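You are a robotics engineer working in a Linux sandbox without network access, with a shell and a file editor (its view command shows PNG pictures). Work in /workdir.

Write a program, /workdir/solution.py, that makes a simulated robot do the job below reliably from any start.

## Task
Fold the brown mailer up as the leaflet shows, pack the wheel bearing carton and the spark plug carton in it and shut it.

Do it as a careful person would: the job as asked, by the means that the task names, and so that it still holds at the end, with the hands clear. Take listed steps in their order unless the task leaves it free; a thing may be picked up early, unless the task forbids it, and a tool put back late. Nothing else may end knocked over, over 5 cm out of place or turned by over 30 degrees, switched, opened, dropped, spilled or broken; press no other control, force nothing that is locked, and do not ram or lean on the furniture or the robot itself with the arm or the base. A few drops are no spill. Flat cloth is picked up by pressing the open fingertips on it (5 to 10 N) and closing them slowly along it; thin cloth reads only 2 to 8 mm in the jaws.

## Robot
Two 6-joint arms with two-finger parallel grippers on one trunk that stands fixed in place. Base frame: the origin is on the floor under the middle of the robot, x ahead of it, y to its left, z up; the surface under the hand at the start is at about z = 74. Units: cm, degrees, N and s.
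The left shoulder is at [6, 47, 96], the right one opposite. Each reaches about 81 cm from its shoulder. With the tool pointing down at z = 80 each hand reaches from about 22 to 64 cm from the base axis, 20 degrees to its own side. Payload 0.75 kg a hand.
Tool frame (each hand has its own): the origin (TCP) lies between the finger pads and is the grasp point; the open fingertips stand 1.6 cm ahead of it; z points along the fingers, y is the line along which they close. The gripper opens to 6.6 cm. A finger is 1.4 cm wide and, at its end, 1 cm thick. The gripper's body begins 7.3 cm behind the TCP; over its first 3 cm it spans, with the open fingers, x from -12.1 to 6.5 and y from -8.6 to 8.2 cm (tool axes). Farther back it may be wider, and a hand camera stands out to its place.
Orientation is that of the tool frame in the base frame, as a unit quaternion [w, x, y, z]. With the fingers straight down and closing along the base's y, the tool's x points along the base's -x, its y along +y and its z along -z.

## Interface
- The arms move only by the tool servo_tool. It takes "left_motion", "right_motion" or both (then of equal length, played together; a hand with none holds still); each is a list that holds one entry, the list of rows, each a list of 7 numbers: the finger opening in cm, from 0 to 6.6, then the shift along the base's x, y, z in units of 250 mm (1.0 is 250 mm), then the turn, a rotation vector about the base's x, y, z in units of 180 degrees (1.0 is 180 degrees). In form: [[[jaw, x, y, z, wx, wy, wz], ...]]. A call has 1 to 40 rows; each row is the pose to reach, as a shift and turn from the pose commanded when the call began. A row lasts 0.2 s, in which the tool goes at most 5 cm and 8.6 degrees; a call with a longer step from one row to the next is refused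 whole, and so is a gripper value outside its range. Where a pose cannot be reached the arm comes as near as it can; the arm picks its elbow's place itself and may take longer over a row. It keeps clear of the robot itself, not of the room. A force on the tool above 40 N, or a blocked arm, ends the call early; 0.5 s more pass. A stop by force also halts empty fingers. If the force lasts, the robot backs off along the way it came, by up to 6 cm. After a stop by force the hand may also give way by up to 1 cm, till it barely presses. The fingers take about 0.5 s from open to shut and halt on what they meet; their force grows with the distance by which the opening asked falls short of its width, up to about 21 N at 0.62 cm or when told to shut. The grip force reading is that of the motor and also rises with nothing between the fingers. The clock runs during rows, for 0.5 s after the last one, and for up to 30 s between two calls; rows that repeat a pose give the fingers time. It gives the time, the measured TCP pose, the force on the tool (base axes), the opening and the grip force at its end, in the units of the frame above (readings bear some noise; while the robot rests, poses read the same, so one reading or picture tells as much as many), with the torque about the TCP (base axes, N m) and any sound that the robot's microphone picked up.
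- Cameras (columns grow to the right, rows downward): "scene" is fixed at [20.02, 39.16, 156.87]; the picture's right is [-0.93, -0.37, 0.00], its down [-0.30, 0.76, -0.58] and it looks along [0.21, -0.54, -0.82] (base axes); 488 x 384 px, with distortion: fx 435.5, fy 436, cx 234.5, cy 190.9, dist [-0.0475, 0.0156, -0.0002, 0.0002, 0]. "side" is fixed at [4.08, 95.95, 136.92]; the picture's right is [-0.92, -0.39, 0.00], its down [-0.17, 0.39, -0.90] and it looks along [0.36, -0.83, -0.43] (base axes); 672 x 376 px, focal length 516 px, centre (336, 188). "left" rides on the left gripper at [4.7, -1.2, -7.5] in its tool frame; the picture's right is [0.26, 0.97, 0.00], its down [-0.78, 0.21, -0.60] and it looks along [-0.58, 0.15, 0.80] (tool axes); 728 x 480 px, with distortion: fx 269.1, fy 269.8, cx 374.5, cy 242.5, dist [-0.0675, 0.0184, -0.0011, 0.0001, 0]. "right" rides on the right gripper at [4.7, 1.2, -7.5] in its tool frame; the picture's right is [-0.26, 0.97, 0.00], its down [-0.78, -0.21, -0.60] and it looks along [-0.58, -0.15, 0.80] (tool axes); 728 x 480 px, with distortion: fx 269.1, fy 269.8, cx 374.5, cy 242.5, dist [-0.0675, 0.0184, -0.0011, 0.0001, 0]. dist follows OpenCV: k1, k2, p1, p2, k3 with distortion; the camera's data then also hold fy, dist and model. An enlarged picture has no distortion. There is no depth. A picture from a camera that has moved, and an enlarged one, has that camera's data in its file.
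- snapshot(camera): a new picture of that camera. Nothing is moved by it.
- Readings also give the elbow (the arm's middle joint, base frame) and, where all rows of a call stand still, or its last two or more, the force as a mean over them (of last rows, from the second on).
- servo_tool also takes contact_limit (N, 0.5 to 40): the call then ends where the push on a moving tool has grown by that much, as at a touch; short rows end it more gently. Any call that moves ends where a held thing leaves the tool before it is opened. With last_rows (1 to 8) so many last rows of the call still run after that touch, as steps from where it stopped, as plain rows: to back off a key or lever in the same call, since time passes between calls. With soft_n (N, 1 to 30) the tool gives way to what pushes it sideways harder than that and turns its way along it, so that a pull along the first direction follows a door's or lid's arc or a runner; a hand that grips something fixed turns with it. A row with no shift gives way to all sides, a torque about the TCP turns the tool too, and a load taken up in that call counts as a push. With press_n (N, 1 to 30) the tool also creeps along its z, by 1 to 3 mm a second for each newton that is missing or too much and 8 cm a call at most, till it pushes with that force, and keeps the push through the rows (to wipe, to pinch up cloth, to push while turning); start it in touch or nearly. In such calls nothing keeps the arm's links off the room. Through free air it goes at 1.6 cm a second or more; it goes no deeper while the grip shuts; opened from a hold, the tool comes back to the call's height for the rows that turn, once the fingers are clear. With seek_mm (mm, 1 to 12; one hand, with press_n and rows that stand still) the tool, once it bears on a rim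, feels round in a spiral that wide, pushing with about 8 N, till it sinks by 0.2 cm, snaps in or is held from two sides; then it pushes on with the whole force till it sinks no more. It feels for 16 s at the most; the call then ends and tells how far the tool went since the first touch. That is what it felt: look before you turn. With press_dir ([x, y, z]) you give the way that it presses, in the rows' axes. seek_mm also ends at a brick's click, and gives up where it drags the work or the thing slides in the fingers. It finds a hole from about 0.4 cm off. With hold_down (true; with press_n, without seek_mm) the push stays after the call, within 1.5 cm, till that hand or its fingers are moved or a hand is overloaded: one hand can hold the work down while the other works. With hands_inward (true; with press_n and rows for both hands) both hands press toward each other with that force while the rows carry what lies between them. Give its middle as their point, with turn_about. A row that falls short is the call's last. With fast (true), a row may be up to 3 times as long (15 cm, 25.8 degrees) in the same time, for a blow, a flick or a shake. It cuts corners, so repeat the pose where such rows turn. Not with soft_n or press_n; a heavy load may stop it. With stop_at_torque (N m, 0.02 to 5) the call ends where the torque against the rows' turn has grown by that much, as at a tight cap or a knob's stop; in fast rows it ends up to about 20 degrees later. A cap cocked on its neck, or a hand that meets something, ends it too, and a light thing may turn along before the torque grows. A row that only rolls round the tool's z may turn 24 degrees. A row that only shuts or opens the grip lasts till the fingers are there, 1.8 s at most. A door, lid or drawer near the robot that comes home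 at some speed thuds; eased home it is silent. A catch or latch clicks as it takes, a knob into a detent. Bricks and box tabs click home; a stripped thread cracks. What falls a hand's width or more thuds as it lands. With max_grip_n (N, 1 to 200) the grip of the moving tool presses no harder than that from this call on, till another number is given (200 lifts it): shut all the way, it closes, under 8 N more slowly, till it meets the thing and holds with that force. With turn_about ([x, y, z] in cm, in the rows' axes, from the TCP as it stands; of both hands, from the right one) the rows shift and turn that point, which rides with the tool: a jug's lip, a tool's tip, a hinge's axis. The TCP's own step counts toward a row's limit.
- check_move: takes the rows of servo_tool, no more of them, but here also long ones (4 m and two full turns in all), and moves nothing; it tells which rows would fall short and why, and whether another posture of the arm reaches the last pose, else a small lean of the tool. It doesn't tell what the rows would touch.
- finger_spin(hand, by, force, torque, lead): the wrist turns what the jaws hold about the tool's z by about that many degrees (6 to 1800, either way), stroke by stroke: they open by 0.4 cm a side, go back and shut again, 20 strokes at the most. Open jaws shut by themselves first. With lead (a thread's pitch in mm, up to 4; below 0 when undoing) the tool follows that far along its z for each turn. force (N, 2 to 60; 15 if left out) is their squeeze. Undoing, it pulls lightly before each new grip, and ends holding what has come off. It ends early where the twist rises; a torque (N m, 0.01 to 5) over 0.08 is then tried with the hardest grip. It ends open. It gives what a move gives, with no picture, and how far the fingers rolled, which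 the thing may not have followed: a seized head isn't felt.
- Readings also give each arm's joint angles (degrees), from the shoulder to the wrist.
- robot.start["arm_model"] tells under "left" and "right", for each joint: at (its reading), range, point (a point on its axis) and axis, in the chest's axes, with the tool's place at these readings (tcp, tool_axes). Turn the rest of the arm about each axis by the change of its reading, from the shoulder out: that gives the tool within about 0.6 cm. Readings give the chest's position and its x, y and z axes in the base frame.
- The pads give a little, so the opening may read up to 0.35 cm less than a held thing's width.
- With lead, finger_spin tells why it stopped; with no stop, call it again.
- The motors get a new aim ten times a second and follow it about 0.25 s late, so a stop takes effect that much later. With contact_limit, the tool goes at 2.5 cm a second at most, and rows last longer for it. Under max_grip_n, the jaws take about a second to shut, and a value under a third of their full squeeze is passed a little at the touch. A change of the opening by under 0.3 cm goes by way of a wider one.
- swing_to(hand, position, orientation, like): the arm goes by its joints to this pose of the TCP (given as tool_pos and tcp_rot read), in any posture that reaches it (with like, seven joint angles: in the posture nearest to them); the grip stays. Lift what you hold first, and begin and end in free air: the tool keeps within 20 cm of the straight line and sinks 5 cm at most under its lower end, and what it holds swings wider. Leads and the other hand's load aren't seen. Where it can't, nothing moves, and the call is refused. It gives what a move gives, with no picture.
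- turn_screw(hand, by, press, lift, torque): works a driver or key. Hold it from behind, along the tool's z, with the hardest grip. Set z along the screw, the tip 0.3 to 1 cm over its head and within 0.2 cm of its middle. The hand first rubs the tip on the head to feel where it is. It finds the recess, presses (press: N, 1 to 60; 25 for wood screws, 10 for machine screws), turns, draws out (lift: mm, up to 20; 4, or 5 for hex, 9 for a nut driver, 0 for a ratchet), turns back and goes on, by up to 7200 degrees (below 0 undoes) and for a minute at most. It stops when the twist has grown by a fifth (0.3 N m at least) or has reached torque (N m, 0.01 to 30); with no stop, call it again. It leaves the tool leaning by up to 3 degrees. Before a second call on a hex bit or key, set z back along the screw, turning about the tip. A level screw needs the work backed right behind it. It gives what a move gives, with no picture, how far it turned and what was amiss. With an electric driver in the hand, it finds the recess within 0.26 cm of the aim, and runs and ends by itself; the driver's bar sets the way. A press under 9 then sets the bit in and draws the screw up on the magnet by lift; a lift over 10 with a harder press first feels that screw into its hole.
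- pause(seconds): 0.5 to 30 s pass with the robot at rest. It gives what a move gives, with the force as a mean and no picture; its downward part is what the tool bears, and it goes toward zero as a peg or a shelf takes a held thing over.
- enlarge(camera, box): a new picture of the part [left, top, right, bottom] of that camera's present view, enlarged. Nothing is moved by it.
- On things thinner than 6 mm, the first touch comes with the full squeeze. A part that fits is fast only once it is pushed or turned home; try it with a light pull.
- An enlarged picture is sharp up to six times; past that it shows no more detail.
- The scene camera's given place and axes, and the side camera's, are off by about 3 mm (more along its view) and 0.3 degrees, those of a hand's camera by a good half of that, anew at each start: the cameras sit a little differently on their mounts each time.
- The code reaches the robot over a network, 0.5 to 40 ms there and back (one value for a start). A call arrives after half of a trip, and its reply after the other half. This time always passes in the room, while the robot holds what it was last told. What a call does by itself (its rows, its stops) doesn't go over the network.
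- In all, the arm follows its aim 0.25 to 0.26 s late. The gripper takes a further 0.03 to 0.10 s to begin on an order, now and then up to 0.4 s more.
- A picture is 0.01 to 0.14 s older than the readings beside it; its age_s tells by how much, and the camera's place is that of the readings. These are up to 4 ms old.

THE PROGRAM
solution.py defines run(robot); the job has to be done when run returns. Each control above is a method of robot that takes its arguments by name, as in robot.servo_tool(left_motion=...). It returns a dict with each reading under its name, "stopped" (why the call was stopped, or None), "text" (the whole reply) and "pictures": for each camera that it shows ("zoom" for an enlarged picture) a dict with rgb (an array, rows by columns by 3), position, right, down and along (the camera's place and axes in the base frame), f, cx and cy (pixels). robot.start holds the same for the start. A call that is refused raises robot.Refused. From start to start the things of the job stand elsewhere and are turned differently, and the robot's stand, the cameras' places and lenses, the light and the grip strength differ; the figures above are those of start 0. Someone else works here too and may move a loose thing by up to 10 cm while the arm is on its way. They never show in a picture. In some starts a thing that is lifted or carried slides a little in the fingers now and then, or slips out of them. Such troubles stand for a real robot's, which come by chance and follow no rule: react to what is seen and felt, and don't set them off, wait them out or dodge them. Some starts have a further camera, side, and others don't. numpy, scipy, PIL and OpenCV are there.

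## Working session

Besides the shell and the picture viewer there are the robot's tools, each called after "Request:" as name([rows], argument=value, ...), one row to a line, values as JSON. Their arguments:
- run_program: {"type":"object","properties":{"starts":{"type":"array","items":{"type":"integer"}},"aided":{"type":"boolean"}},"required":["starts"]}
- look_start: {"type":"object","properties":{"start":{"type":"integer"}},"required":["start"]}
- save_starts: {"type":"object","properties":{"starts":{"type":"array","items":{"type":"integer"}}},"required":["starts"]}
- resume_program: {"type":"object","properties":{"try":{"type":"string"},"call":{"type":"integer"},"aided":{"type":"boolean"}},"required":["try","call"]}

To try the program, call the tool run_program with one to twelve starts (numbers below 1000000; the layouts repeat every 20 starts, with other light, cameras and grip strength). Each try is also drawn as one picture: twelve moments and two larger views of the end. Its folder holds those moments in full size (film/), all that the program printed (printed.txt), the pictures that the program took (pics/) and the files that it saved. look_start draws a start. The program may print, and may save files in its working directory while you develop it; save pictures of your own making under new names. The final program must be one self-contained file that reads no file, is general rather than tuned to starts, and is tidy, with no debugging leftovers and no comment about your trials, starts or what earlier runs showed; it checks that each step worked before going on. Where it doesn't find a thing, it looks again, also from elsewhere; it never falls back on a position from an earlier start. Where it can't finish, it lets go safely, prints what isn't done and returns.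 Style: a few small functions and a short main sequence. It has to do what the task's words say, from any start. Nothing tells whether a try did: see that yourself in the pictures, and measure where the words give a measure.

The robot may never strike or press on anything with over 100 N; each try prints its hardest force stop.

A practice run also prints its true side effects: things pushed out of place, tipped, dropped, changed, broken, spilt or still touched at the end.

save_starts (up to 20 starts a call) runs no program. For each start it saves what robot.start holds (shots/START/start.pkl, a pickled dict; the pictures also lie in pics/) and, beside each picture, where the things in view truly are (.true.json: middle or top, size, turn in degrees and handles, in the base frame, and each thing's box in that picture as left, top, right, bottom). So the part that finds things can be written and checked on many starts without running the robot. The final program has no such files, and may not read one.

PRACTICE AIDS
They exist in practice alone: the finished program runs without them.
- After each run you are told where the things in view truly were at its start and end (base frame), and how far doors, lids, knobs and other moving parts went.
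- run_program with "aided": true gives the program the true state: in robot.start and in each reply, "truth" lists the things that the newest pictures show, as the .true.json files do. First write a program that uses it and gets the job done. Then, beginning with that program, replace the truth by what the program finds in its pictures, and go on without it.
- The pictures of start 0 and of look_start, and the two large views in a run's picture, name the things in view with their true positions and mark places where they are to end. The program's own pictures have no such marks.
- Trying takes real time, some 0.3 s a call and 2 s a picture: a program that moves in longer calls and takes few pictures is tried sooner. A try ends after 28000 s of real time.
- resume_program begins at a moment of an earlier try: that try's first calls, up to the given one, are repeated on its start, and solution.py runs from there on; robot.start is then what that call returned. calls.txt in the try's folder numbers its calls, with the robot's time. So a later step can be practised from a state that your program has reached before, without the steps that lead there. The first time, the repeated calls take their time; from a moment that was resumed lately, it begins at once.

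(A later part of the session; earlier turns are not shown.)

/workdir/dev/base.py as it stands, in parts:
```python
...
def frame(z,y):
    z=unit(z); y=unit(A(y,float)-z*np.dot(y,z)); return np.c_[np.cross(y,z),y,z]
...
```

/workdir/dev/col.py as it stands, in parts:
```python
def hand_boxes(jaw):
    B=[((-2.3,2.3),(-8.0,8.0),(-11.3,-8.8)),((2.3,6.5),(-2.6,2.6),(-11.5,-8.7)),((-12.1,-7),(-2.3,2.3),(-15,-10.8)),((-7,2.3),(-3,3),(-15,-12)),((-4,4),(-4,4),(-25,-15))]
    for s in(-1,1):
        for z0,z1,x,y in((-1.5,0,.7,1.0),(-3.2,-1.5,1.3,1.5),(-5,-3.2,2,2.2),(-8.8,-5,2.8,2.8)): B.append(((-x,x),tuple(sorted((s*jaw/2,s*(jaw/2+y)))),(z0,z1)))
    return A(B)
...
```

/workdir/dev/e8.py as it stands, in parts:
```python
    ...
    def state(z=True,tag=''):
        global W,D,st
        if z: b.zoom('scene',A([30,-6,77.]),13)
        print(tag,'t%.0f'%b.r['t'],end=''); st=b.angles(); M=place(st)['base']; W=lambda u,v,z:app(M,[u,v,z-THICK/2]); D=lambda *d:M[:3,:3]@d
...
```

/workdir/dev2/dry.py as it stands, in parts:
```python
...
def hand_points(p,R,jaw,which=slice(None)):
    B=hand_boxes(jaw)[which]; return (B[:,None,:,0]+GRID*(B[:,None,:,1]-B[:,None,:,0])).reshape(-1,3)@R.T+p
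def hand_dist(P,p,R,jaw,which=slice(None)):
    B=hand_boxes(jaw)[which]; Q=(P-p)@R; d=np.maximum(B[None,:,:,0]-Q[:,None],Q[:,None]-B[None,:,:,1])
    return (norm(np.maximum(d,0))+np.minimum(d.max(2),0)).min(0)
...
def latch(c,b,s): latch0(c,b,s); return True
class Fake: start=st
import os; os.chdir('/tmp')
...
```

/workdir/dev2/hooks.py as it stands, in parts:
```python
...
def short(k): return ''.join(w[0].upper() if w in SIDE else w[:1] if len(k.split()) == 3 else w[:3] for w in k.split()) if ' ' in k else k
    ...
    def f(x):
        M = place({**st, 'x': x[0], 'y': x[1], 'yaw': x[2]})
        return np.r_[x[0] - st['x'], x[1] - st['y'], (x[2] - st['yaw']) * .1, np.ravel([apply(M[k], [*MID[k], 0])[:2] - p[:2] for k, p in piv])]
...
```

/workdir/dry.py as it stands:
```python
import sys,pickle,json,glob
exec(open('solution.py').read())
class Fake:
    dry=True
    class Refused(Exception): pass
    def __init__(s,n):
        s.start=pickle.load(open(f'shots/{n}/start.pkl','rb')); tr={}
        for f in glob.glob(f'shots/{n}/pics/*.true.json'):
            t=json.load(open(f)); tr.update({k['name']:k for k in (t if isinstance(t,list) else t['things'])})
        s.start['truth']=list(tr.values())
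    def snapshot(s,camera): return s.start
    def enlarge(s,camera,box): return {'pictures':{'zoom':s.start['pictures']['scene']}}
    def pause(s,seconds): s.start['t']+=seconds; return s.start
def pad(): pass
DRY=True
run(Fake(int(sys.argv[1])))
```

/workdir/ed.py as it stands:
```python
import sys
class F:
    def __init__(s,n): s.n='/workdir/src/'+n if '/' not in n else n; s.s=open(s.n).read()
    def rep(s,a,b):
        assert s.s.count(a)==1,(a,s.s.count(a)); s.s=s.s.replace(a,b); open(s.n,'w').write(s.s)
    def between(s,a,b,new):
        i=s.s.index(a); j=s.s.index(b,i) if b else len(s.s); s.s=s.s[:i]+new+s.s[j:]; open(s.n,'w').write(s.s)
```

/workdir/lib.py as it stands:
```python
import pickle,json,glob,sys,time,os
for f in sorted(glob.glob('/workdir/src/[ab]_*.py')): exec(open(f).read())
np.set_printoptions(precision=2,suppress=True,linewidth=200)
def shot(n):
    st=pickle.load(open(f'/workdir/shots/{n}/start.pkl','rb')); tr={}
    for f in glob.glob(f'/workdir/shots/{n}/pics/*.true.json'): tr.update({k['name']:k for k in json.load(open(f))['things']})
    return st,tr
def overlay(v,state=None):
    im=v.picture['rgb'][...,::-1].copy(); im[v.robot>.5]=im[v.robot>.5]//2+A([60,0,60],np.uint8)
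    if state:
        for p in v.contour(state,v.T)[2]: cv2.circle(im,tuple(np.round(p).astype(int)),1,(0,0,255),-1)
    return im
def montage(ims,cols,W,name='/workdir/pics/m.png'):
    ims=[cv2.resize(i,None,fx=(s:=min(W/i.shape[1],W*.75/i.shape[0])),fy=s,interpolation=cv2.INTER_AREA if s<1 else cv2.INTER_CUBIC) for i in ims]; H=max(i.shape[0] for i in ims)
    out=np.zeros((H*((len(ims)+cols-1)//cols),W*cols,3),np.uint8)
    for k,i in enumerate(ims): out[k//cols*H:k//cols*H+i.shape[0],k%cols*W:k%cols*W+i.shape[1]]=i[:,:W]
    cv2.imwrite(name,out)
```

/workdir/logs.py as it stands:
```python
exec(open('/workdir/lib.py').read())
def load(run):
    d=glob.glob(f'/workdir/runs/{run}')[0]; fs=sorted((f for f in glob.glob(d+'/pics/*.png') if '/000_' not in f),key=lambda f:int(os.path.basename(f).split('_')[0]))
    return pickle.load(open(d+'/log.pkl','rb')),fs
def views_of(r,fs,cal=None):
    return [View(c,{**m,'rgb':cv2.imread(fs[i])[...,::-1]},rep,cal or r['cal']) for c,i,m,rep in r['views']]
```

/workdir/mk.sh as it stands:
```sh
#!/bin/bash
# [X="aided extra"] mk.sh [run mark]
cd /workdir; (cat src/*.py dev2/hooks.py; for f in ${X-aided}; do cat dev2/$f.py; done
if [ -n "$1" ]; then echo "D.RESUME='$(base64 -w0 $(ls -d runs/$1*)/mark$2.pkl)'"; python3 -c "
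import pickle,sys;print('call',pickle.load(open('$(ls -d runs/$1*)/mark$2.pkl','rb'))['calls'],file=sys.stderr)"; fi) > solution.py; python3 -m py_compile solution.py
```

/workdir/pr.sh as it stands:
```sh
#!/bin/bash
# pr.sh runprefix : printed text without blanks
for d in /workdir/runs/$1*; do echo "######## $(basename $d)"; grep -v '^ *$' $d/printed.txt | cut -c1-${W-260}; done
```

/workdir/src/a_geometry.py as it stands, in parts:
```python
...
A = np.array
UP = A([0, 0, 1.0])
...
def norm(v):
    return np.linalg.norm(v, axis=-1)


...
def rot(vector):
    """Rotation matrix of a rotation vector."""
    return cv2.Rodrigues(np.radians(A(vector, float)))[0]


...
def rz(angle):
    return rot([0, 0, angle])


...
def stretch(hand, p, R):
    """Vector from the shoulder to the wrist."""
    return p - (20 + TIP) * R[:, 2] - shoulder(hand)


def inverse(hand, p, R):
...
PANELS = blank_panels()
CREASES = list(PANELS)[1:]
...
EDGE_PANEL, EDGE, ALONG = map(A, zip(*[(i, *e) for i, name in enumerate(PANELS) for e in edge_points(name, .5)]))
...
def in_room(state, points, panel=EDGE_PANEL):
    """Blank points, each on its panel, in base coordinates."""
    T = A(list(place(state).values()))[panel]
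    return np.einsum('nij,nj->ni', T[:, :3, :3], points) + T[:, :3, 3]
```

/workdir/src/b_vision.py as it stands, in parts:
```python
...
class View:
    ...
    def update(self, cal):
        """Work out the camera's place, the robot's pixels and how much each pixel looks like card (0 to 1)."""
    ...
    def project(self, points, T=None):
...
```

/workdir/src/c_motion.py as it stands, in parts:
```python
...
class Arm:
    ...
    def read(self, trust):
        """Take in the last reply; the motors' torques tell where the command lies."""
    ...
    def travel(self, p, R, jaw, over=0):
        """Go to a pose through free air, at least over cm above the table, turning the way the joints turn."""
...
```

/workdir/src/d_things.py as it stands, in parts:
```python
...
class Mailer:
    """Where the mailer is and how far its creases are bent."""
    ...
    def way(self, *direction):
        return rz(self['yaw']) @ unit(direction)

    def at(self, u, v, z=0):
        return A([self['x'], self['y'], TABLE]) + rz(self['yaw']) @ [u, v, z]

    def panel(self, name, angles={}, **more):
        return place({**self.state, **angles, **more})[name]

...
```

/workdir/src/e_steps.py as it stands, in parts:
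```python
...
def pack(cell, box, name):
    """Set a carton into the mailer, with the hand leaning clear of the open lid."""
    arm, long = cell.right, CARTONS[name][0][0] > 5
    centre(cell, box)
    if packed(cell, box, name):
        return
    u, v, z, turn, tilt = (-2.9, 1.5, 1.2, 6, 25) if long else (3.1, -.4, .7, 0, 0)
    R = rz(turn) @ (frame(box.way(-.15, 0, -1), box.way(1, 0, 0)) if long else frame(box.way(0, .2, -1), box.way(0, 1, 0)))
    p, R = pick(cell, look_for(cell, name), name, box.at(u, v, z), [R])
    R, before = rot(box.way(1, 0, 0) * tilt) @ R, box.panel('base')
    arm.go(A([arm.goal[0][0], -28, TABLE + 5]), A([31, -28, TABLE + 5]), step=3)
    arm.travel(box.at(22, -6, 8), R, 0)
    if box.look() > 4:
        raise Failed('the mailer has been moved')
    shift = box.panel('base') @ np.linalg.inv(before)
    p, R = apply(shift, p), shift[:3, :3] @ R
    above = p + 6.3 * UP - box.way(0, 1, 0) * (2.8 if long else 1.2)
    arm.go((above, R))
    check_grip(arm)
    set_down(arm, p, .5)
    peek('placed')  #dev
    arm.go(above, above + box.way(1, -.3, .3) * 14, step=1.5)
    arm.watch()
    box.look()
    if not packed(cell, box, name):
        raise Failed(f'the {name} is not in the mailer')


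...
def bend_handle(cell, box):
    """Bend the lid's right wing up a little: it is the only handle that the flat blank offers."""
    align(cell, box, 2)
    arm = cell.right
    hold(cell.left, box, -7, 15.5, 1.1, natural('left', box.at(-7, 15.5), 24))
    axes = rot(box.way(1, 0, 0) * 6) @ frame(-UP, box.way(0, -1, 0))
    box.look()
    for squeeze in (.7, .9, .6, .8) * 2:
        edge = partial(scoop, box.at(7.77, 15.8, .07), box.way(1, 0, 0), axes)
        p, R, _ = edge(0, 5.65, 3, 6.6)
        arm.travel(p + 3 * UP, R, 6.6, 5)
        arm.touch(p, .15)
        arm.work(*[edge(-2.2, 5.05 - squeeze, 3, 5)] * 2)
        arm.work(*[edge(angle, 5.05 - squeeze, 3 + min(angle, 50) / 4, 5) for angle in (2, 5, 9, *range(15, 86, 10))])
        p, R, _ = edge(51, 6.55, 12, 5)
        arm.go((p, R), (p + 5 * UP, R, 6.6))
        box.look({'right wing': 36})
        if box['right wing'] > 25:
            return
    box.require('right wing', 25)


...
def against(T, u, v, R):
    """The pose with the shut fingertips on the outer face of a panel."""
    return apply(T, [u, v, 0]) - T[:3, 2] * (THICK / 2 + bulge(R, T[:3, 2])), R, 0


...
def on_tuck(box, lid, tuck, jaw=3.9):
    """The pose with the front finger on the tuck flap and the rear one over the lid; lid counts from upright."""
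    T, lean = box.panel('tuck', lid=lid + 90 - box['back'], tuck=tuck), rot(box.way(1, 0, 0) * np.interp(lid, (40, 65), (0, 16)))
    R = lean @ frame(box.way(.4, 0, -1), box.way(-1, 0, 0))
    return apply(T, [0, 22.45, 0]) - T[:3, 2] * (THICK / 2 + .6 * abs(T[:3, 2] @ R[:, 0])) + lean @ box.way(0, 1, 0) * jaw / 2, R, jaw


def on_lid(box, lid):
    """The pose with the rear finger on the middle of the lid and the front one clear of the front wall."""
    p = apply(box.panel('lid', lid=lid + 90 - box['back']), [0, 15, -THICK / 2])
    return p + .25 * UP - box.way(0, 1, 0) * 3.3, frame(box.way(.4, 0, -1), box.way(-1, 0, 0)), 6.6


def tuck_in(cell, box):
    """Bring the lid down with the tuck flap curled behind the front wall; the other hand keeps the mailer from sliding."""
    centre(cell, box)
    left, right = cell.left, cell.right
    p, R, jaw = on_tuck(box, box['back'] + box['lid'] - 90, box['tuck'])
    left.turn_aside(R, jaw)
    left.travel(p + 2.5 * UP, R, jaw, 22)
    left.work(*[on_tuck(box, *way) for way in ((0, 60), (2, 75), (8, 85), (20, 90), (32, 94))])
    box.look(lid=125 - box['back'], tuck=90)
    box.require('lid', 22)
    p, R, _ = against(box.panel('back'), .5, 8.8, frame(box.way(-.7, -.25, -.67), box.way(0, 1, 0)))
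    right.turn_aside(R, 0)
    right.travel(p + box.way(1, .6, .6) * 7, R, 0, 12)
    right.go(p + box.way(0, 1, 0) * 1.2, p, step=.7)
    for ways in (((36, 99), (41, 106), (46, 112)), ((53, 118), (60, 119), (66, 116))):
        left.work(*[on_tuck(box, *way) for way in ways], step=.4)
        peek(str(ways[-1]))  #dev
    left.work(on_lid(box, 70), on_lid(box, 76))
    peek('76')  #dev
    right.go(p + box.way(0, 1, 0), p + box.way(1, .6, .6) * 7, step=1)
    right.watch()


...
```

```bash
cd /workdir && cat > /tmp/c1.py <<'EOF'
import sys; sys.argv=['','10','0']
src=open('/workdir/dev2/dry.py').read(); exec(src[:src.index('class Fake')])
box=Mailer(None); box.state=dict(dict.fromkeys(CREASES,90.),x=37.5,y=1,yaw=-90,lid=0,tuck=0,front=88,back=87); box.state['left wing']=0; box.state['right wing']=55
G=np.stack(np.meshgrid(np.arange(-21,21,.4),np.arange(-11,25,.4)),-1).reshape(-1,2)
FP=[(i,(*g,0)) for i,k in enumerate(PANELS) for g in G if i and cv2.pointPolygonTest(A(PANELS[k][3],'f'),tuple(map(float,g)),False)>0]
PP=np.r_[EDGE_PANEL,[f[0] for f in FP]]; PT=np.r_[EDGE,[f[1] for f in FP]]
def clear(st,p,R,jaw,w):
    room=in_room(st,PT,PP); B=hand_boxes(jaw)[w]; Q=(room-p)@R; d=np.maximum(B[None,:,:,0]-Q[:,None],Q[:,None]-B[None,:,:,1]); d=(norm(np.maximum(d,0))+np.minimum(d.max(2),0)).min(1)
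    return '%s %.1f'%(short(NAMES[PP[d.argmin()]]),d.min())
for v,z,tilt in product((1.3,1.7),(1.7,2.2),(25,30,34)):
    R=rot(box.way(1,0,0)*tilt)@rz(6)@frame(box.way(-.15,0,-1),box.way(1,0,0)); p=box.at(-2.9,v,z)
    print(v,z,tilt,clear(box.state,p,R,2.7,slice(5)),clear(box.state,p,R,2.7,slice(5,13)),inverse('right',p,R))
R=frame(box.way(0,.2,-1),box.way(0,1,0)); p=box.at(3.1,-.4,1.25); print(clear(box.state,p,R,4.8,slice(5)),clear(box.state,p,R,4.8,slice(5,13)))
box.state.update({'left wing':90,'right wing':90})
for z,roll in product(((-.7,-.25,-.67),(-.8,-.25,-.55),(-.6,-.3,-.74)),(-60,-40,-20,20,40,180,200,160)):
    R=frame(box.way(*z),box.way(0,1,0))@rz(roll); p,R,_=against(box.panel('back'),.5,8.8,R); p=p+box.way(0,1,0)*.3
    print(z,roll,[clear({**box.state,'lid':L,'tuck':100},p,R,0,w) for L in (33,70) for w in (slice(5),slice(5,13))],'hands %.1f'%min(hand_dist(hand_points(*P),p,R,0).min() for P in (on_tuck(box,32,94),on_tuck(box,66,116),on_lid(box,76))),'tab %.1f'%(hand_points(p,R,0)[:,2].min()-74),inverse('right',p,R)[3:].round(),'%.0f'%norm(stretch('right',p,R)))
EOF
python3 /tmp/c1.py; for n in 10 7 17 18 19; do W=120 ./pr.sh 046_start$n | awk '/===== 3/,/===== 6/' | grep -oE '=====.{10}| x=[0-9.]+' | tr -d '\n' | sed 's/=====/\n/g' | tail -3 | cut -c1-200; echo; done
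```

```text
1.3 1.7 25 lid -0.0 front -0.5 [ 63.22  51.74  67.52 -24.88  44.36 -19.22]
1.3 1.7 30 lid 1.0 front -1.0 [ 64.84  51.28  70.31 -33.69  42.21 -11.33]
1.3 1.7 34 front 1.2 front -1.4 [ 66.11  51.21  72.2  -41.15  41.28  -4.54]
1.3 2.2 25 lid 0.0 front -0.3 [ 63.22  51.19  67.54 -24.65  44.84 -19.54]
1.3 2.2 30 lid 1.0 front -0.8 [ 64.84  50.71  70.36 -33.38  42.64 -11.75]
1.3 2.2 34 front 1.7 front -1.2 [ 66.11  50.62  72.28 -40.77  41.67  -5.04]
1.7 1.7 25 lid -0.2 front -0.2 [ 62.84  52.1   66.79 -24.59  44.56 -19.88]
1.7 1.7 30 lid 0.6 front -0.7 [ 64.45  51.6   69.65 -33.38  42.31 -12.02]
1.7 1.7 34 front 1.2 front -1.1 [ 65.71  51.5   71.59 -40.84  41.3   -5.24]
1.7 2.2 25 lid -0.2 front 0.0 [ 62.84  51.55  66.81 -24.38  45.04 -20.19]
1.7 2.2 30 lid 0.6 front -0.5 [ 64.45  51.04  69.7  -33.07  42.74 -12.44]
1.7 2.2 34 lid 1.4 front -0.9 [ 65.71  50.92  71.67 -40.47  41.69  -5.74]
Rwin 0.9 Rtop -0.2
(-0.7, -0.25, -0.67) -60 ['lid 0.0', 'lid -0.2', 'back 3.7', 'back -0.0'] hands 2.9 tab 3.3 [ 57.  58. 119.] 54
(-0.7, -0.25, -0.67) -40 ['lid 1.6', 'lid -0.1', 'back 3.6', 'lid -0.1'] hands 1.9 tab 3.3 [ 57.  58. 139.] 54
(-0.7, -0.25, -0.67) -20 ['lid 1.8', 'lid 0.0', 'back 3.0', 'lid 0.0'] hands 1.9 tab 3.4 [ 57.  58. 159.] 54
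(-0.7, -0.25, -0.67) 20 ['lid 0.8', 'lid -0.4', 'Rout 2.3', 'lid -0.4'] hands 1.8 tab 3.3 [  57.   58. -161.] 54
(-0.7, -0.25, -0.67) 40 ['Rwin 1.4', 'lid -0.2', 'Rout 2.4', 'back -0.1'] hands 1.3 tab 3.4 [  57.   58. -141.] 54
(-0.7, -0.25, -0.67) 180 ['Rwin -0.1', 'lid -0.1', 'Rout 2.4', 'back -0.1'] hands 2.2 tab 3.4 [57. 57. -1.] 54
(-0.7, -0.25, -0.67) 200 ['Rwin -0.0', 'lid -0.4', 'Rout 2.3', 'lid -0.4'] hands 3.0 tab 3.3 [57. 58. 19.] 54
(-0.7, -0.25, -0.67) 160 ['Rwin -0.0', 'lid 0.0', 'Rout 2.3', 'lid 0.0'] hands 1.9 tab 3.4 [ 57.  58. -21.] 54
(-0.8, -0.25, -0.55) -60 ['Rwin -0.2', 'lid -0.3', 'back 2.7', 'lid -0.3'] hands 3.9 tab 1.1 [ 70.  58. 105.] 53
(-0.8, -0.25, -0.55) -40 ['lid 1.2', 'lid -0.1', 'back 2.8', 'lid -0.1'] hands 3.5 tab 2.3 [ 70.  58. 125.] 53
(-0.8, -0.25, -0.55) -20 ['back 2.4', 'lid 0.0', 'back 2.4', 'back 0.1'] hands 3.4 tab 2.1 [ 70.  58. 145.] 53
(-0.8, -0.25, -0.55) 20 ['lid 1.2', 'lid -0.4', 'Rout 1.7', 'back -0.4'] hands 3.6 tab 2.3 [  70.   58. -175.] 53
(-0.8, -0.25, -0.55) 40 ['lid 1.2', 'lid -0.4', 'Rout 1.8', 'lid -0.4'] hands 2.6 tab 3.2 [  70.   58. -155.] 53
(-0.8, -0.25, -0.55) 180 ['lid 0.0', 'back -0.4', 'Rout 1.7', 'back -0.4'] hands 3.1 tab 2.1 [ 70.  58. -15.] 53
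(-0.8, -0.25, -0.55) 200 ['lid 0.2', 'lid -0.4', 'Rout 1.7', 'back -0.4'] hands 3.6 tab 2.3 [70. 58.  5.] 53
(-0.8, -0.25, -0.55) 160 ['lid 0.5', 'lid 0.0', 'Rout 1.6', 'back 0.1'] hands 3.4 tab 2.1 [ 70.  58. -35.] 53
(-0.6, -0.3, -0.74) -60 ['lid 0.7', 'back 0.0', 'back 4.7', 'back 0.0'] hands 1.6 tab 3.4 [ 47.  65. 131.] 56
(-0.6, -0.3, -0.74) -40 ['tuck 2.4', 'lid 0.0', 'back 4.6', 'back 0.0'] hands 1.1 tab 3.4 [ 47.  65. 151.] 56
(-0.6, -0.3, -0.74) -20 ['lid 1.5', 'lid 0.2', 'back 3.8', 'lid 0.2'] hands 0.9 tab 3.6 [ 47.  65. 171.] 56
(-0.6, -0.3, -0.74) 20 ['lid 1.2', 'lid -0.1', 'Rout 3.1', 'back -0.0'] hands 0.7 tab 3.4 [  47.   64. -149.] 56
(-0.6, -0.3, -0.74) 40 ['Rwin 1.6', 'back -0.1', 'Rout 3.1', 'back -0.1'] hands 0.9 tab 3.5 [  47.   65. -129.] 56
(-0.6, -0.3, -0.74) 180 ['Rwin 0.4', 'back -0.0', 'Rout 3.1', 'back -0.0'] hands 1.5 tab 3.4 [47. 64. 11.] 56
(-0.6, -0.3, -0.74) 200 ['lid 0.6', 'lid -0.1', 'Rout 3.1', 'back -0.0'] hands 2.6 tab 3.4 [47. 64. 31.] 56
(-0.6, -0.3, -0.74) 160 ['Rwin 0.6', 'lid 0.2', 'Rout 3.2', 'lid 0.2'] hands 0.9 tab 3.6 [47. 65. -9.] 56
 4 raise_f x=36.7 x=37.5 x=37.8 x=38.1 x=37.7 x=38.5 x=38.2 x=37.7
 5 raise_b x=36.6 x=36.2 x=35.5
 6 fold_ea

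 4 raise_f x=37.3 x=37.7
 5 raise_b x=36.6 x=36.3
 6 fold_ea

 4 raise_f x=37.6 x=37.9 x=38.3 x=38.0
 5 raise_b x=36.7 x=30.1
 6 fold_ea

 4 raise_f x=37.0 x=37.4 x=38.2 x=37.4
 5 raise_b x=37.0 x=36.7
 6 fold_ea

 4 raise_f x=37.0 x=37.3 x=37.1 x=37.4 x=38.0 x=37.6
 5 raise_b x=36.1 x=35.8
 6 fold_ea
```

```bash
cd /workdir && cat > /tmp/e5.py <<'EOF'
import sys; sys.path.insert(0,'/workdir')
from ed import F
f=F('e_steps.py')
f.rep("(-2.9, 1.5, 1.2, 6, 25) if long else (3.1, -.4, .7, 0, 0)","(-2.9, 1.7, 2.1, 6, 29) if long else (2.9, -.6, .9, 0, 0)")
f.rep("frame(box.way(-.7, -.25, -.67), box.way(0, 1, 0)))","frame(box.way(-.7, -.25, -.67), box.way(0, 1, 0)) @ rz(-35))")
f.rep("above = p + 6.3 * UP - box.way(0, 1, 0) * (2.8 if long else 1.2)","above = p + (6.8 - z) * UP - box.way(0, 1, 0) * (2.6 if long else 1.2)")
f.rep("arm.travel(box.at(22, -6, 8), R, 0)","arm.travel(box.at(22, -6, 8.5), R, 0)")
f.rep("above = p + (6.8 - z) * UP","above = p + (7.4 - z) * UP")
F('d_things.py').rep("34.8","35.2")
EOF
python3 /tmp/e5.py; ./mk.sh; python3 dev2/dry.py 17 2>&1 | awk '/===== 12/,/===== 14/;/===== 17/,0' | cut -c1-150; echo "D.STOP=2" > dev2/stop.py; X="stop" ./mk.sh
```

```text
===== 12 pack['wheel bearing carton'] call 0 t642
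   !! release:1108<centre:1145 l f:Ltop 0.6@1/2
   !! withdraw:622<release:1109 l f:Ltop 0.9@1/5
   to [36.9 -1.9 74.9] [ 0.2   0.   -0.98] [36.9  -1.9  75.43]
   !! set_down:849<pack:896 r f:Rtop 0.9@1/2
===== 13 pack['spark plug carton'] call 0 t687
   to [39.2  3.9 76.1] [-0.02  0.15 -0.99] [39.2   3.9  76.61]
   !! set_down:849<pack:896 r f:front 0.8@1/2
===== 14 fold_tuck[-1] call 0 t718
===== 17 shut[] call 0 t860
   !! release:1108<centre:1145 l Lwin 0.5@1/2
   !! withdraw:622<release:1109 l Lwin 0.7@1/5 l f:Lfe 0.9@1/5
   !! tuck_in:1333<shut:1353 l tuck 1.0@23/23
   !! tuck_in:1343<shut:1353 l lid 0.8@4/4
   !! shut:1358 l lid 0.5@2/7 l tuck 0.0@7/7
   !! shut:1361 l tuck 0.4@1/6 l lid 0.6@2/6
   !! turn_aside:627<watch:633 l f:lid 0.7@1/10
The mailer is packed and shut.
looks 46 t 944.0000000000006
```

Request:
run_program(starts=[6], aided=true)

```text
start 6: the program ran to its end; ended at 93 s after 55 calls; force stops 0; side effects: none; picture: runs/048_start6/film.png
truly, at the start (base frame, cm): brown mailer middle [35.7, -1.7, 74.1], turned -126.0 degrees; wheel bearing carton middle [31.5, -27.4, 74.8], turned 106.0 degrees; brown mailer inside top [36.1, -1.9, 74.2], turned -126.0 degrees; spark plug carton middle [53.8, -23.6, 75.1], turned 148.0 degrees; brown mailer front wall middle [29.6, 2.7, 74.1], turned to -0.0 degrees (shut 90.0, open 0.0); brown mailer right front ear middle [23.7, -5.7, 74.1], turned to 0.0 degrees (shut 90.0, open 0.0); brown mailer right outer wall middle [29.0, -11.0, 74.1], turned to 0.0 degrees (shut 90.0, open 0.0); brown mailer left front ear middle [35.8, 11.0, 74.1], turned to -0.0 degrees (shut 90.0, open 0.0); brown mailer right wall top middle [27.1, -13.6, 74.1], turned to -0.0 degrees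 (shut 90.0, open 0.0); brown mailer back wall middle [41.9, -6.1, 74.1], turned to -0.0 degrees (shut 90.0, open 0.0); brown mailer left outer wall middle [42.5, 7.7, 74.1], turned to -0.0 degrees (shut 90.0, open 0.0); brown mailer right back ear middle [35.6, -14.3, 74.1], turned to 0.0 degrees (shut 90.0, open 0.0); brown mailer right inner wall middle [25.3, -16.1, 74.1], turned to -0.0 degrees (shut 90.0, open 0.0); brown mailer left wall top middle [44.4, 10.3, 74.1], turned to -0.0 degrees (shut 90.0, open 0.0); brown mailer left back ear middle [47.8, 2.4, 74.1], turned to 0.0 degrees (shut 90.0, open 0.0); brown mailer left inner wall middle [46.2, 12.8, 74.1], turned to -0.0 degrees (shut 90.0, open 0.0)
truly, at the end (base frame, cm): brown mailer middle [35.7, -1.7, 74.1], turned -126.0 degrees; wheel bearing carton middle [28.1, -27.0, 74.8], turned 91.0 degrees; brown mailer inside top [36.1, -1.9, 74.2], turned -126.0 degrees; spark plug carton middle [53.8, -23.6, 75.1], turned 148.0 degrees; brown mailer right inner wall middle [25.3, -16.1, 74.1], turned to -0.0 degrees (shut 90.0, open 0.0); brown mailer right wall top middle [27.1, -13.6, 74.1], turned to -0.0 degrees (shut 90.0, open 0.0); brown mailer right back ear middle [35.6, -14.3, 74.1], turned to 0.0 degrees (shut 90.0, open 0.0); brown mailer right lid wing middle [42.1, -18.5, 74.1], turned to 0.0 degrees (shut 90.0, open 0.0); brown mailer right outer wall middle [29.0, -11.0, 74.1], turned to 0.0 degrees (shut 90.0, open 0.0); brown mailer right front ear middle [23.7, -5.7, 74.1], turned to 0.0 degrees (shut 90.0, open 0.0); brown mailer left front ear middle [35.8, 11.0, 74.1], turned to -0.0 degrees (shut 90.0, open 0.0); brown mailer back wall middle [41.9, -6.1, 74.1], turned to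 -0.0 degrees (shut 90.0, open 0.0); brown mailer lid middle [47.9, -10.5, 74.1], turned to -0.0 degrees (shut 90.0, open 0.0); brown mailer left inner wall middle [46.2, 12.8, 74.1], turned to -0.0 degrees (shut 90.0, open 0.0); brown mailer left wall top middle [44.4, 10.3, 74.1], turned to -0.0 degrees (shut 90.0, open 0.0); brown mailer left outer wall middle [42.5, 7.7, 74.1], turned to -0.0 degrees (shut 90.0, open 0.0)
truly, parts that move: brown mailer front wall turns from 90 (shut) to 0 (open) degrees: -0 at the start, -0 to -0 on the way, -0 at the end; brown mailer right front ear turns from 90 (shut) to 0 (open) degrees: 0 at the start, 0 to 0 on the way, 0 at the end; brown mailer right outer wall turns from 90 (shut) to 0 (open) degrees: 0 at the start, 0 to 0 on the way, 0 at the end; brown mailer left front ear turns from 90 (shut) to 0 (open) degrees: -0 at the start, -0 to -0 on the way, -0 at the end; brown mailer right wall top turns from 90 (shut) to 0 (open) degrees: -0 at the start, -0 to -0 on the way, -0 at the end; brown mailer back wall turns from 90 (shut) to 0 (open) degrees: -0 at the start, -0 to -0 on the way, -0 at the end; brown mailer left outer wall turns from 90 (shut) to 0 (open) degrees: -0 at the start, -0 to -0 on the way, -0 at the end; brown mailer right back ear turns from 90 (shut) to 0 (open) degrees: 0 at the start, 0 to 0 on the way, 0 at the end
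] err [-0.18  0.3 ] 0 z 74.8 
  # gripped wheel bearing carton 4.21
The mailer is packed and shut.
```

```bash
cd /workdir && ./pr.sh 048; python3 -c "
exec(open('logs.py').read())
L,fs=load('048_start6')
r=L[0]; vs=views_of(r,fs); ims=[overlay(v,r['state']) for v in vs[-4:]]
for r in L[1:4:2]:
    for v in views_of(r,fs):
        im=overlay(v); m,yaw,size=r['found']
        P=v.project(m+A([(x*size[0]/2,y*size[1]/2,size[2]) for x,y in((-1,-1),(1,-1),(1,1),(-1,1))])@rz(yaw).T); cv2.polylines(im,[P.round().astype(np.int32)],True,(0,255,255)); ims.append(im)
montage(ims,4,400)"
```

```text
######## 048_start6
===== 0 survey[] call 0 t0
  survey error [-0.03 -0.18 -0.5 ]
  # survey 0.7708248 0.96 35.71 -1.86 -126.37 {'left': array([ 0.15,  0.28,  0.07,  0.42, -1.44,  4.19]), 'right': array([-1.54, -0.11, -0.15,  3.26,  1.72,  0.2 ]), 'scene mount': array([ 0.  , -0.06, -0.04,  0.08,  0.12,  0.21]), 'side mount': array([ 0.06, 
===== 1 set_aside['wheel bearing carton'] call 36 t63
  carton wheel [ 31.36 -27.28] err [-0.11  0.3 ] 1 z 74.8 
  carton spark [ 53.5  -23.81] err [-0.27 -0.03] -1 z 75.1 2
  carton wheel [ 31.29 -27.28] err [-0.18  0.3 ] 0 z 74.8 
  # gripped wheel bearing carton 4.21
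The mailer is packed and shut.
```

View /workdir/pics/m.png

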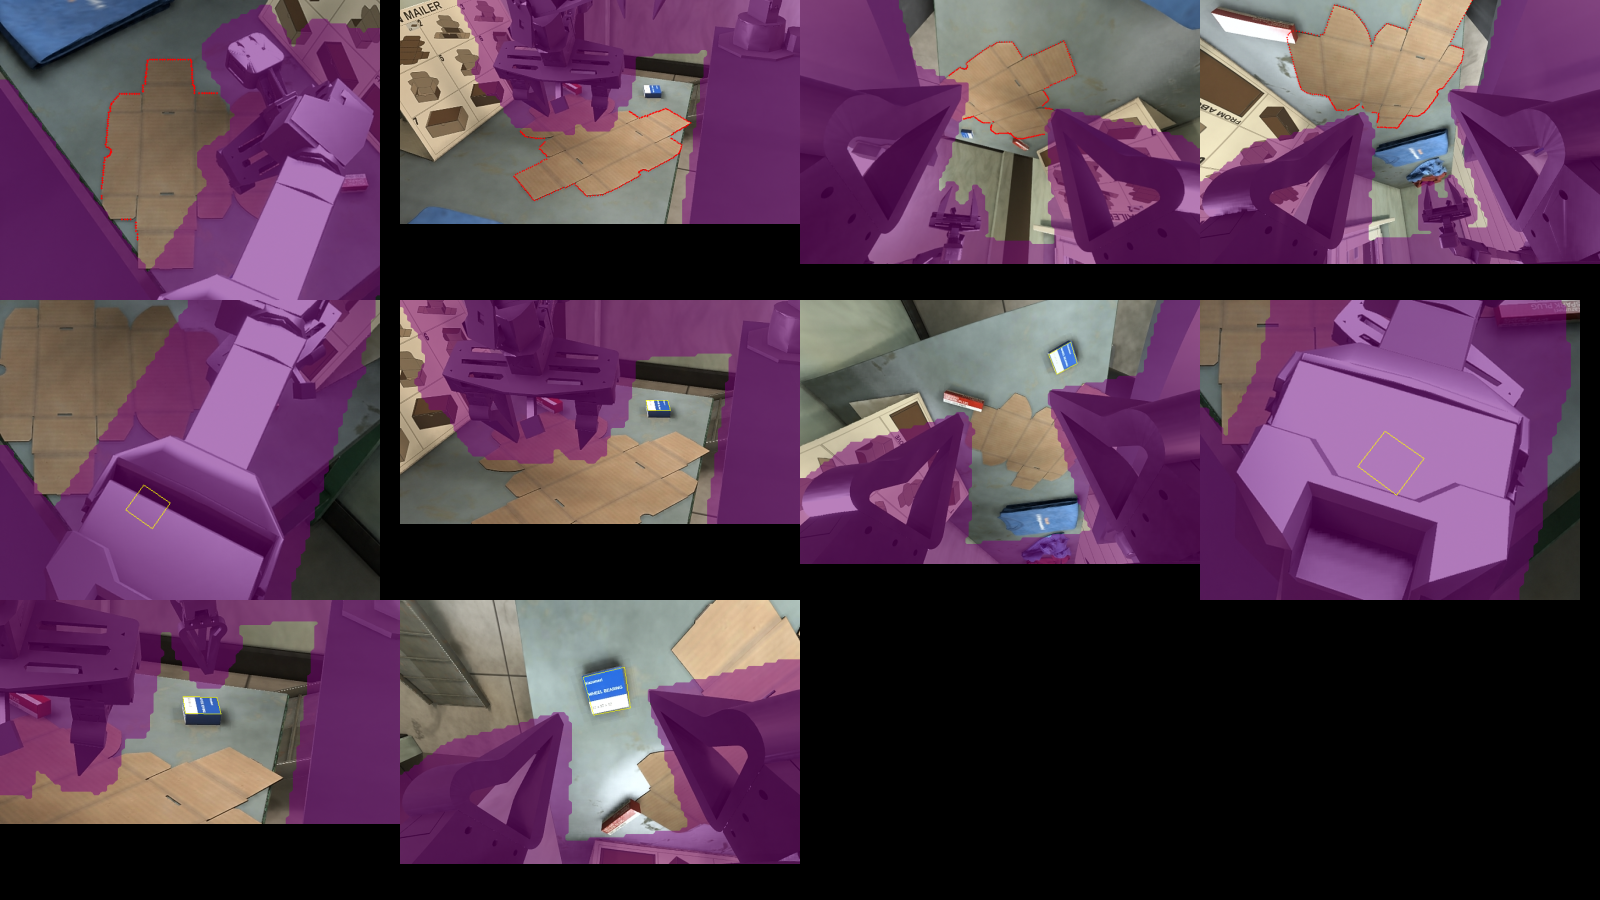

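```bash
cd /workdir && ./mk.sh
```

```text
(no output)
```

Request:
run_program(starts=[20,21,22,23,24,25,26,27,28,30,31,32], aided=true)

```text
start 20: the program ran to its end; ended at 1145 s after 648 calls; force stops 0; side effects: none; picture: runs/049_start20/film.png
truly, at the start (base frame, cm): brown mailer middle [38.1, -1.4, 74.1], turned -81.0 degrees; wheel bearing carton middle [38.2, -27.2, 74.8], turned 101.0 degrees; brown mailer inside top [38.5, -1.4, 74.2], turned -81.0 degrees; spark plug carton middle [56.6, -22.1, 75.0], turned -37.0 degrees; brown mailer left outer wall middle [36.2, 10.0, 74.1], turned to -0.0 degrees (shut 90.0, open 0.0); brown mailer left front ear middle [29.1, 7.6, 74.1], turned to -0.0 degrees (shut 90.0, open 0.0); brown mailer left wall top middle [35.7, 13.1, 74.1], turned to -0.0 degrees (shut 90.0, open 0.0); brown mailer left inner wall middle [35.2, 16.2, 74.1], turned to -0.0 degrees (shut 90.0, open 0.0); brown mailer left back ear middle [43.7, 10.0, 74.1], turned to 0.0 degrees (shut 90.0, open 0.0); brown mailer front wall middle [30.7, -2.6, 74.1], turned to 0.0 degrees (shut 90.0, open 0.0); brown mailer back wall middle [45.5, -0.2, 74.1], turned to -0.0 degrees (shut 90.0, open 0.0); brown mailer left lid wing middle [51.3, 10.8, 74.1], turned to 0.0 degrees (shut 90.0, open 0.0); brown mailer lid middle [52.9, 1.0, 74.1], turned to -0.0 degrees (shut 90.0, open 0.0); brown mailer right front ear middle [32.5, -12.8, 74.1], turned to -0.0 degrees (shut 90.0, open 0.0); brown mailer right outer wall middle [39.9, -12.8, 74.1], turned to -0.0 degrees (shut 90.0, open 0.0); brown mailer right back ear middle [47.0, -10.4, 74.1], turned to 0.0 degrees (shut 90.0, open 0.0)
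truly, at the end (base frame, cm): brown mailer middle [36.5, 0.8, 74.1], turned -88.0 degrees; wheel bearing carton middle [36.1, -2.0, 75.0], turned -87.0 degrees; brown mailer inside top [36.9, 0.8, 74.2], turned -88.0 degrees; spark plug carton middle [39.8, 4.3, 75.3], turned 92.0 degrees; brown mailer left wall top middle [36.2, 9.2, 80.0], turned to 90.5 degrees (shut 90.0, open 0.0); brown mailer right wall top middle [36.8, -7.6, 80.0], turned to 88.6 degrees (shut 90.0, open 0.0); brown mailer left lid wing middle [36.3, 8.5, 77.7], turned to 90.7 degrees (shut 90.0, open 0.0); brown mailer left outer wall middle [36.2, 9.4, 77.1], turned to 89.5 degrees (shut 90.0, open 0.0); brown mailer left front ear middle [33.2, 9.1, 77.1], turned to 89.3 degrees (shut 90.0, open 0.0); brown mailer left inner wall middle [36.2, 8.9, 77.1], turned to 88.8 degrees (shut 90.0, open 0.0); brown mailer left back ear middle [38.8, 9.2, 76.8], turned to 89.4 degrees (shut 90.0, open 0.0); brown mailer right front ear middle [33.8, -7.7, 77.1], turned to 89.3 degrees (shut 90.0, open 0.0); brown mailer right lid wing middle [36.7, -6.9, 77.7], turned to 90.2 degrees (shut 90.0, open 0.0); brown mailer right outer wall middle [36.8, -7.8, 77.1], turned to 89.5 degrees (shut 90.0, open 0.0); brown mailer right inner wall middle [36.8, -7.3, 77.1], turned to 90.7 degrees (shut 90.0, open 0.0); brown mailer right back ear middle [39.3, -7.5, 76.8], turned to 89.4 degrees (shut 90.0, open 0.0)
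truly, parts that move: brown mailer left outer wall turns from 90 (shut) to 0 (open) degrees: -0 at the start, -1.3 to 90.1 on the way, 89.5 at the end; brown mailer left front ear turns from 90 (shut) to 0 (open) degrees: -0 at the start, -4.5 to 153.4 on the way, 89.3 at the end; brown mailer left wall top turns from 90 (shut) to 0 (open) degrees: -0 at the start, -0.4 to 102.2 on the way, 90.5 at the end; brown mailer left inner wall turns from 90 (shut) to 0 (open) degrees: -0 at the start, -0 to 108.4 on the way, 88.8 at the end; brown mailer left back ear turns from 90 (shut) to 0 (open) degrees: 0 at the start, -18.3 to 147.8 on the way, 89.4 at the end; brown mailer front wall turns from 90 (shut) to 0 (open) degrees: 0 at the start, 0 to 142.1 on the way, 82.4 at the end; brown mailer back wall turns from 90 (shut) to 0 (open) degrees: -0 at the start, -0.5 to 148.8 on the way, 91.3 at the end; brown mailer left lid wing turns from 90 (shut) to 0 (open) degrees: 0 at the start, -1.3 to 157.8 on the way, 90.7 at the end
1N/j6.5] lid=91 tuck=88 
  look a95 t1144 [] lid=86 Lwin=98 x=37.3 
The mailer is packed and shut.

start 21: the program ran to its end; ended at 1247 s after 704 calls; force stops 0; side effects: none; picture: runs/049_start21/film.png
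truly, at the start (base frame, cm): brown mailer middle [41.5, 6.9, 74.1], turned -152.0 degrees; wheel bearing carton middle [60.6, -27.1, 74.8], turned 25.0 degrees; brown mailer inside top [41.7, 6.5, 74.2], turned -152.0 degrees; spark plug carton middle [40.6, -32.6, 75.0], turned 15.0 degrees; brown mailer right front ear middle [28.9, 8.6, 74.1], turned to -0.0 degrees (shut 90.0, open 0.0); brown mailer front wall middle [38.0, 13.5, 74.1], turned to 0.0 degrees (shut 90.0, open 0.0); brown mailer right outer wall middle [31.3, 1.5, 74.1], turned to -0.0 degrees (shut 90.0, open 0.0); brown mailer right wall top middle [28.4, 0.0, 74.1], turned to -0.0 degrees (shut 90.0, open 0.0); brown mailer right lid wing middle [39.7, -11.1, 74.1], turned to 0.0 degrees (shut 90.0, open 0.0); brown mailer tuck flap middle [51.7, -12.7, 74.1], turned to -0.0 degrees (shut 90.0, open 0.0); brown mailer right inner wall middle [25.7, -1.4, 74.1], turned to -0.0 degrees (shut 90.0, open 0.0); brown mailer right back ear middle [35.8, -4.5, 74.1], turned to 0.0 degrees (shut 90.0, open 0.0); brown mailer back wall middle [45.0, 0.2, 74.1], turned to -0.0 degrees (shut 90.0, open 0.0); brown mailer left front ear middle [47.2, 18.2, 74.1], turned to -0.0 degrees (shut 90.0, open 0.0); brown mailer left outer wall middle [51.7, 12.2, 74.1], turned to -0.0 degrees (shut 90.0, open 0.0); brown mailer lid middle [48.4, -6.4, 74.1], turned to -0.0 degrees (shut 90.0, open 0.0)
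truly, at the end (base frame, cm): brown mailer middle [37.1, 1.0, 74.1], turned -89.0 degrees; wheel bearing carton middle [36.2, -2.0, 75.0], turned 91.0 degrees; brown mailer left lid wing middle [36.5, 8.6, 80.8], turned to 93.2 degrees (shut 90.0, open 0.0); brown mailer left wall top middle [37.0, 9.4, 80.0], turned to 93.3 degrees (shut 90.0, open 0.0); brown mailer right lid wing middle [36.7, -6.7, 80.8], turned to 91.3 degrees (shut 90.0, open 0.0); brown mailer right wall top middle [37.2, -7.4, 80.0], turned to 91.5 degrees (shut 90.0, open 0.0); brown mailer left outer wall middle [37.0, 9.6, 77.1], turned to 89.6 degrees (shut 90.0, open 0.0); brown mailer left front ear middle [34.1, 9.3, 77.1], turned to 89.3 degrees (shut 90.0, open 0.0); brown mailer left inner wall middle [37.0, 9.1, 77.1], turned to 86.0 degrees (shut 90.0, open 0.0); brown mailer tuck flap middle [31.6, 0.9, 84.7], turned to 44.8 degrees (shut 90.0, open 0.0); brown mailer right outer wall middle [37.2, -7.6, 77.1], turned to 89.5 degrees (shut 90.0, open 0.0); brown mailer right front ear middle [34.2, -7.4, 77.1], turned to 89.3 degrees (shut 90.0, open 0.0); brown mailer lid middle [37.9, 1.0, 82.6], turned to 53.8 degrees (shut 90.0, open 0.0); folded work t-shirt middle [45.2, 40.5, 76.9], turned -89.0 degrees; brown mailer front wall middle [32.2, 0.9, 77.0], turned to 83.4 degrees (shut 90.0, open 0.0); folded work t-shirt middle [44.7, 40.7, 74.9], turned -91.0 degrees
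truly, parts that move: brown mailer right front ear turns from 90 (shut) to 0 (open) degrees: -0 at the start, -5.4 to 153.2 on the way, 89.3 at the end; brown mailer front wall turns from 90 (shut) to 0 (open) degrees: 0 at the start, 0 to 142 on the way, 83.4 at the end; brown mailer right outer wall turns from 90 (shut) to 0 (open) degrees: -0 at the start, -0.1 to 90.4 on the way, 89.5 at the end; brown mailer right wall top turns from 90 (shut) to 0 (open) degrees: -0 at the start, -0 to 103.1 on the way, 91.5 at the end; brown mailer right lid wing turns from 90 (shut) to 0 (open) degrees: 0 at the start, -13.1 to 154.7 on the way, 91.3 at the end; brown mailer tuck flap turns from 90 (shut) to 0 (open) degrees: -0 at the start, -0.9 to 118.9 on the way, 44.8 at the end; brown mailer right inner wall turns from 90 (shut) to 0 (open) degrees: -0 at the start, -0.1 to 108.1 on the way, 87.8 at the end; brown mailer right back ear turns from 90 (shut) to 0 (open) degrees: 0 at the start, -1.3 to 147.9 on the way, 89.4 at the end
p=87 Linn=91 
shut []: the lid crease stands at 54 degrees
  look a96 t1247 []  
Not done: shut []

start 22: the program ran to its end; ended at 1107 s after 615 calls; force stops 0; side effects: none; picture: runs/049_start22/film.png
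truly, at the start (base frame, cm): brown mailer middle [34.9, 1.5, 74.1], turned -85.0 degrees; wheel bearing carton middle [33.3, -32.8, 74.8], turned 107.0 degrees; brown mailer inside top [35.3, 1.5, 74.2], turned -85.0 degrees; spark plug carton middle [30.7, -24.1, 75.0], turned -122.0 degrees; brown mailer back wall middle [42.4, 2.1, 74.1], turned to -0.0 degrees (shut 90.0, open 0.0); brown mailer front wall middle [27.4, 0.8, 74.1], turned to 0.0 degrees (shut 90.0, open 0.0); brown mailer left outer wall middle [33.8, 13.0, 74.1], turned to -0.0 degrees (shut 90.0, open 0.0); brown mailer left back ear middle [41.3, 12.4, 74.1], turned to 0.0 degrees (shut 90.0, open 0.0); brown mailer left front ear middle [26.6, 11.1, 74.1], turned to -0.0 degrees (shut 90.0, open 0.0); brown mailer left wall top middle [33.6, 16.1, 74.1], turned to -0.0 degrees (shut 90.0, open 0.0); brown mailer right outer wall middle [36.0, -10.0, 74.1], turned to -0.0 degrees (shut 90.0, open 0.0); brown mailer right back ear middle [43.2, -8.2, 74.1], turned to 0.0 degrees (shut 90.0, open 0.0); brown mailer right front ear middle [28.5, -9.5, 74.1], turned to -0.0 degrees (shut 90.0, open 0.0); brown mailer right inner wall middle [36.5, -16.3, 74.1], turned to -0.0 degrees (shut 90.0, open 0.0); brown mailer lid middle [49.8, 2.8, 74.1], turned to -0.0 degrees (shut 90.0, open 0.0); brown mailer left inner wall middle [33.3, 19.2, 74.1], turned to -0.0 degrees (shut 90.0, open 0.0)
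truly, at the end (base frame, cm): brown mailer middle [37.0, 1.0, 74.1], turned -89.0 degrees; wheel bearing carton middle [36.5, -1.9, 75.0], turned -88.0 degrees; brown mailer inside top [37.4, 1.0, 74.2], turned -89.0 degrees; spark plug carton middle [38.9, 4.2, 76.0], turned 87.0 degrees; brown mailer left wall top middle [36.8, 9.4, 80.0], turned to 89.0 degrees (shut 90.0, open 0.0); brown mailer right wall top middle [37.2, -7.4, 80.0], turned to 87.1 degrees (shut 90.0, open 0.0); brown mailer left lid wing middle [36.9, 8.8, 77.6], turned to 89.0 degrees (shut 90.0, open 0.0); brown mailer left outer wall middle [36.8, 9.6, 77.1], turned to 89.5 degrees (shut 90.0, open 0.0); brown mailer left front ear middle [33.8, 9.3, 77.1], turned to 89.3 degrees (shut 90.0, open 0.0); brown mailer left inner wall middle [36.8, 9.1, 77.1], turned to 90.3 degrees (shut 90.0, open 0.0); brown mailer left back ear middle [39.4, 9.4, 76.8], turned to 89.4 degrees (shut 90.0, open 0.0); brown mailer right front ear middle [34.2, -7.4, 77.1], turned to 89.3 degrees (shut 90.0, open 0.0); brown mailer right outer wall middle [37.2, -7.6, 77.1], turned to 89.5 degrees (shut 90.0, open 0.0); brown mailer right lid wing middle [37.2, -6.7, 77.6], turned to 92.4 degrees (shut 90.0, open 0.0); brown mailer right inner wall middle [37.2, -7.1, 77.1], turned to 92.2 degrees (shut 90.0, open 0.0); brown mailer right back ear middle [39.7, -7.3, 76.8], turned to 89.4 degrees (shut 90.0, open 0.0)
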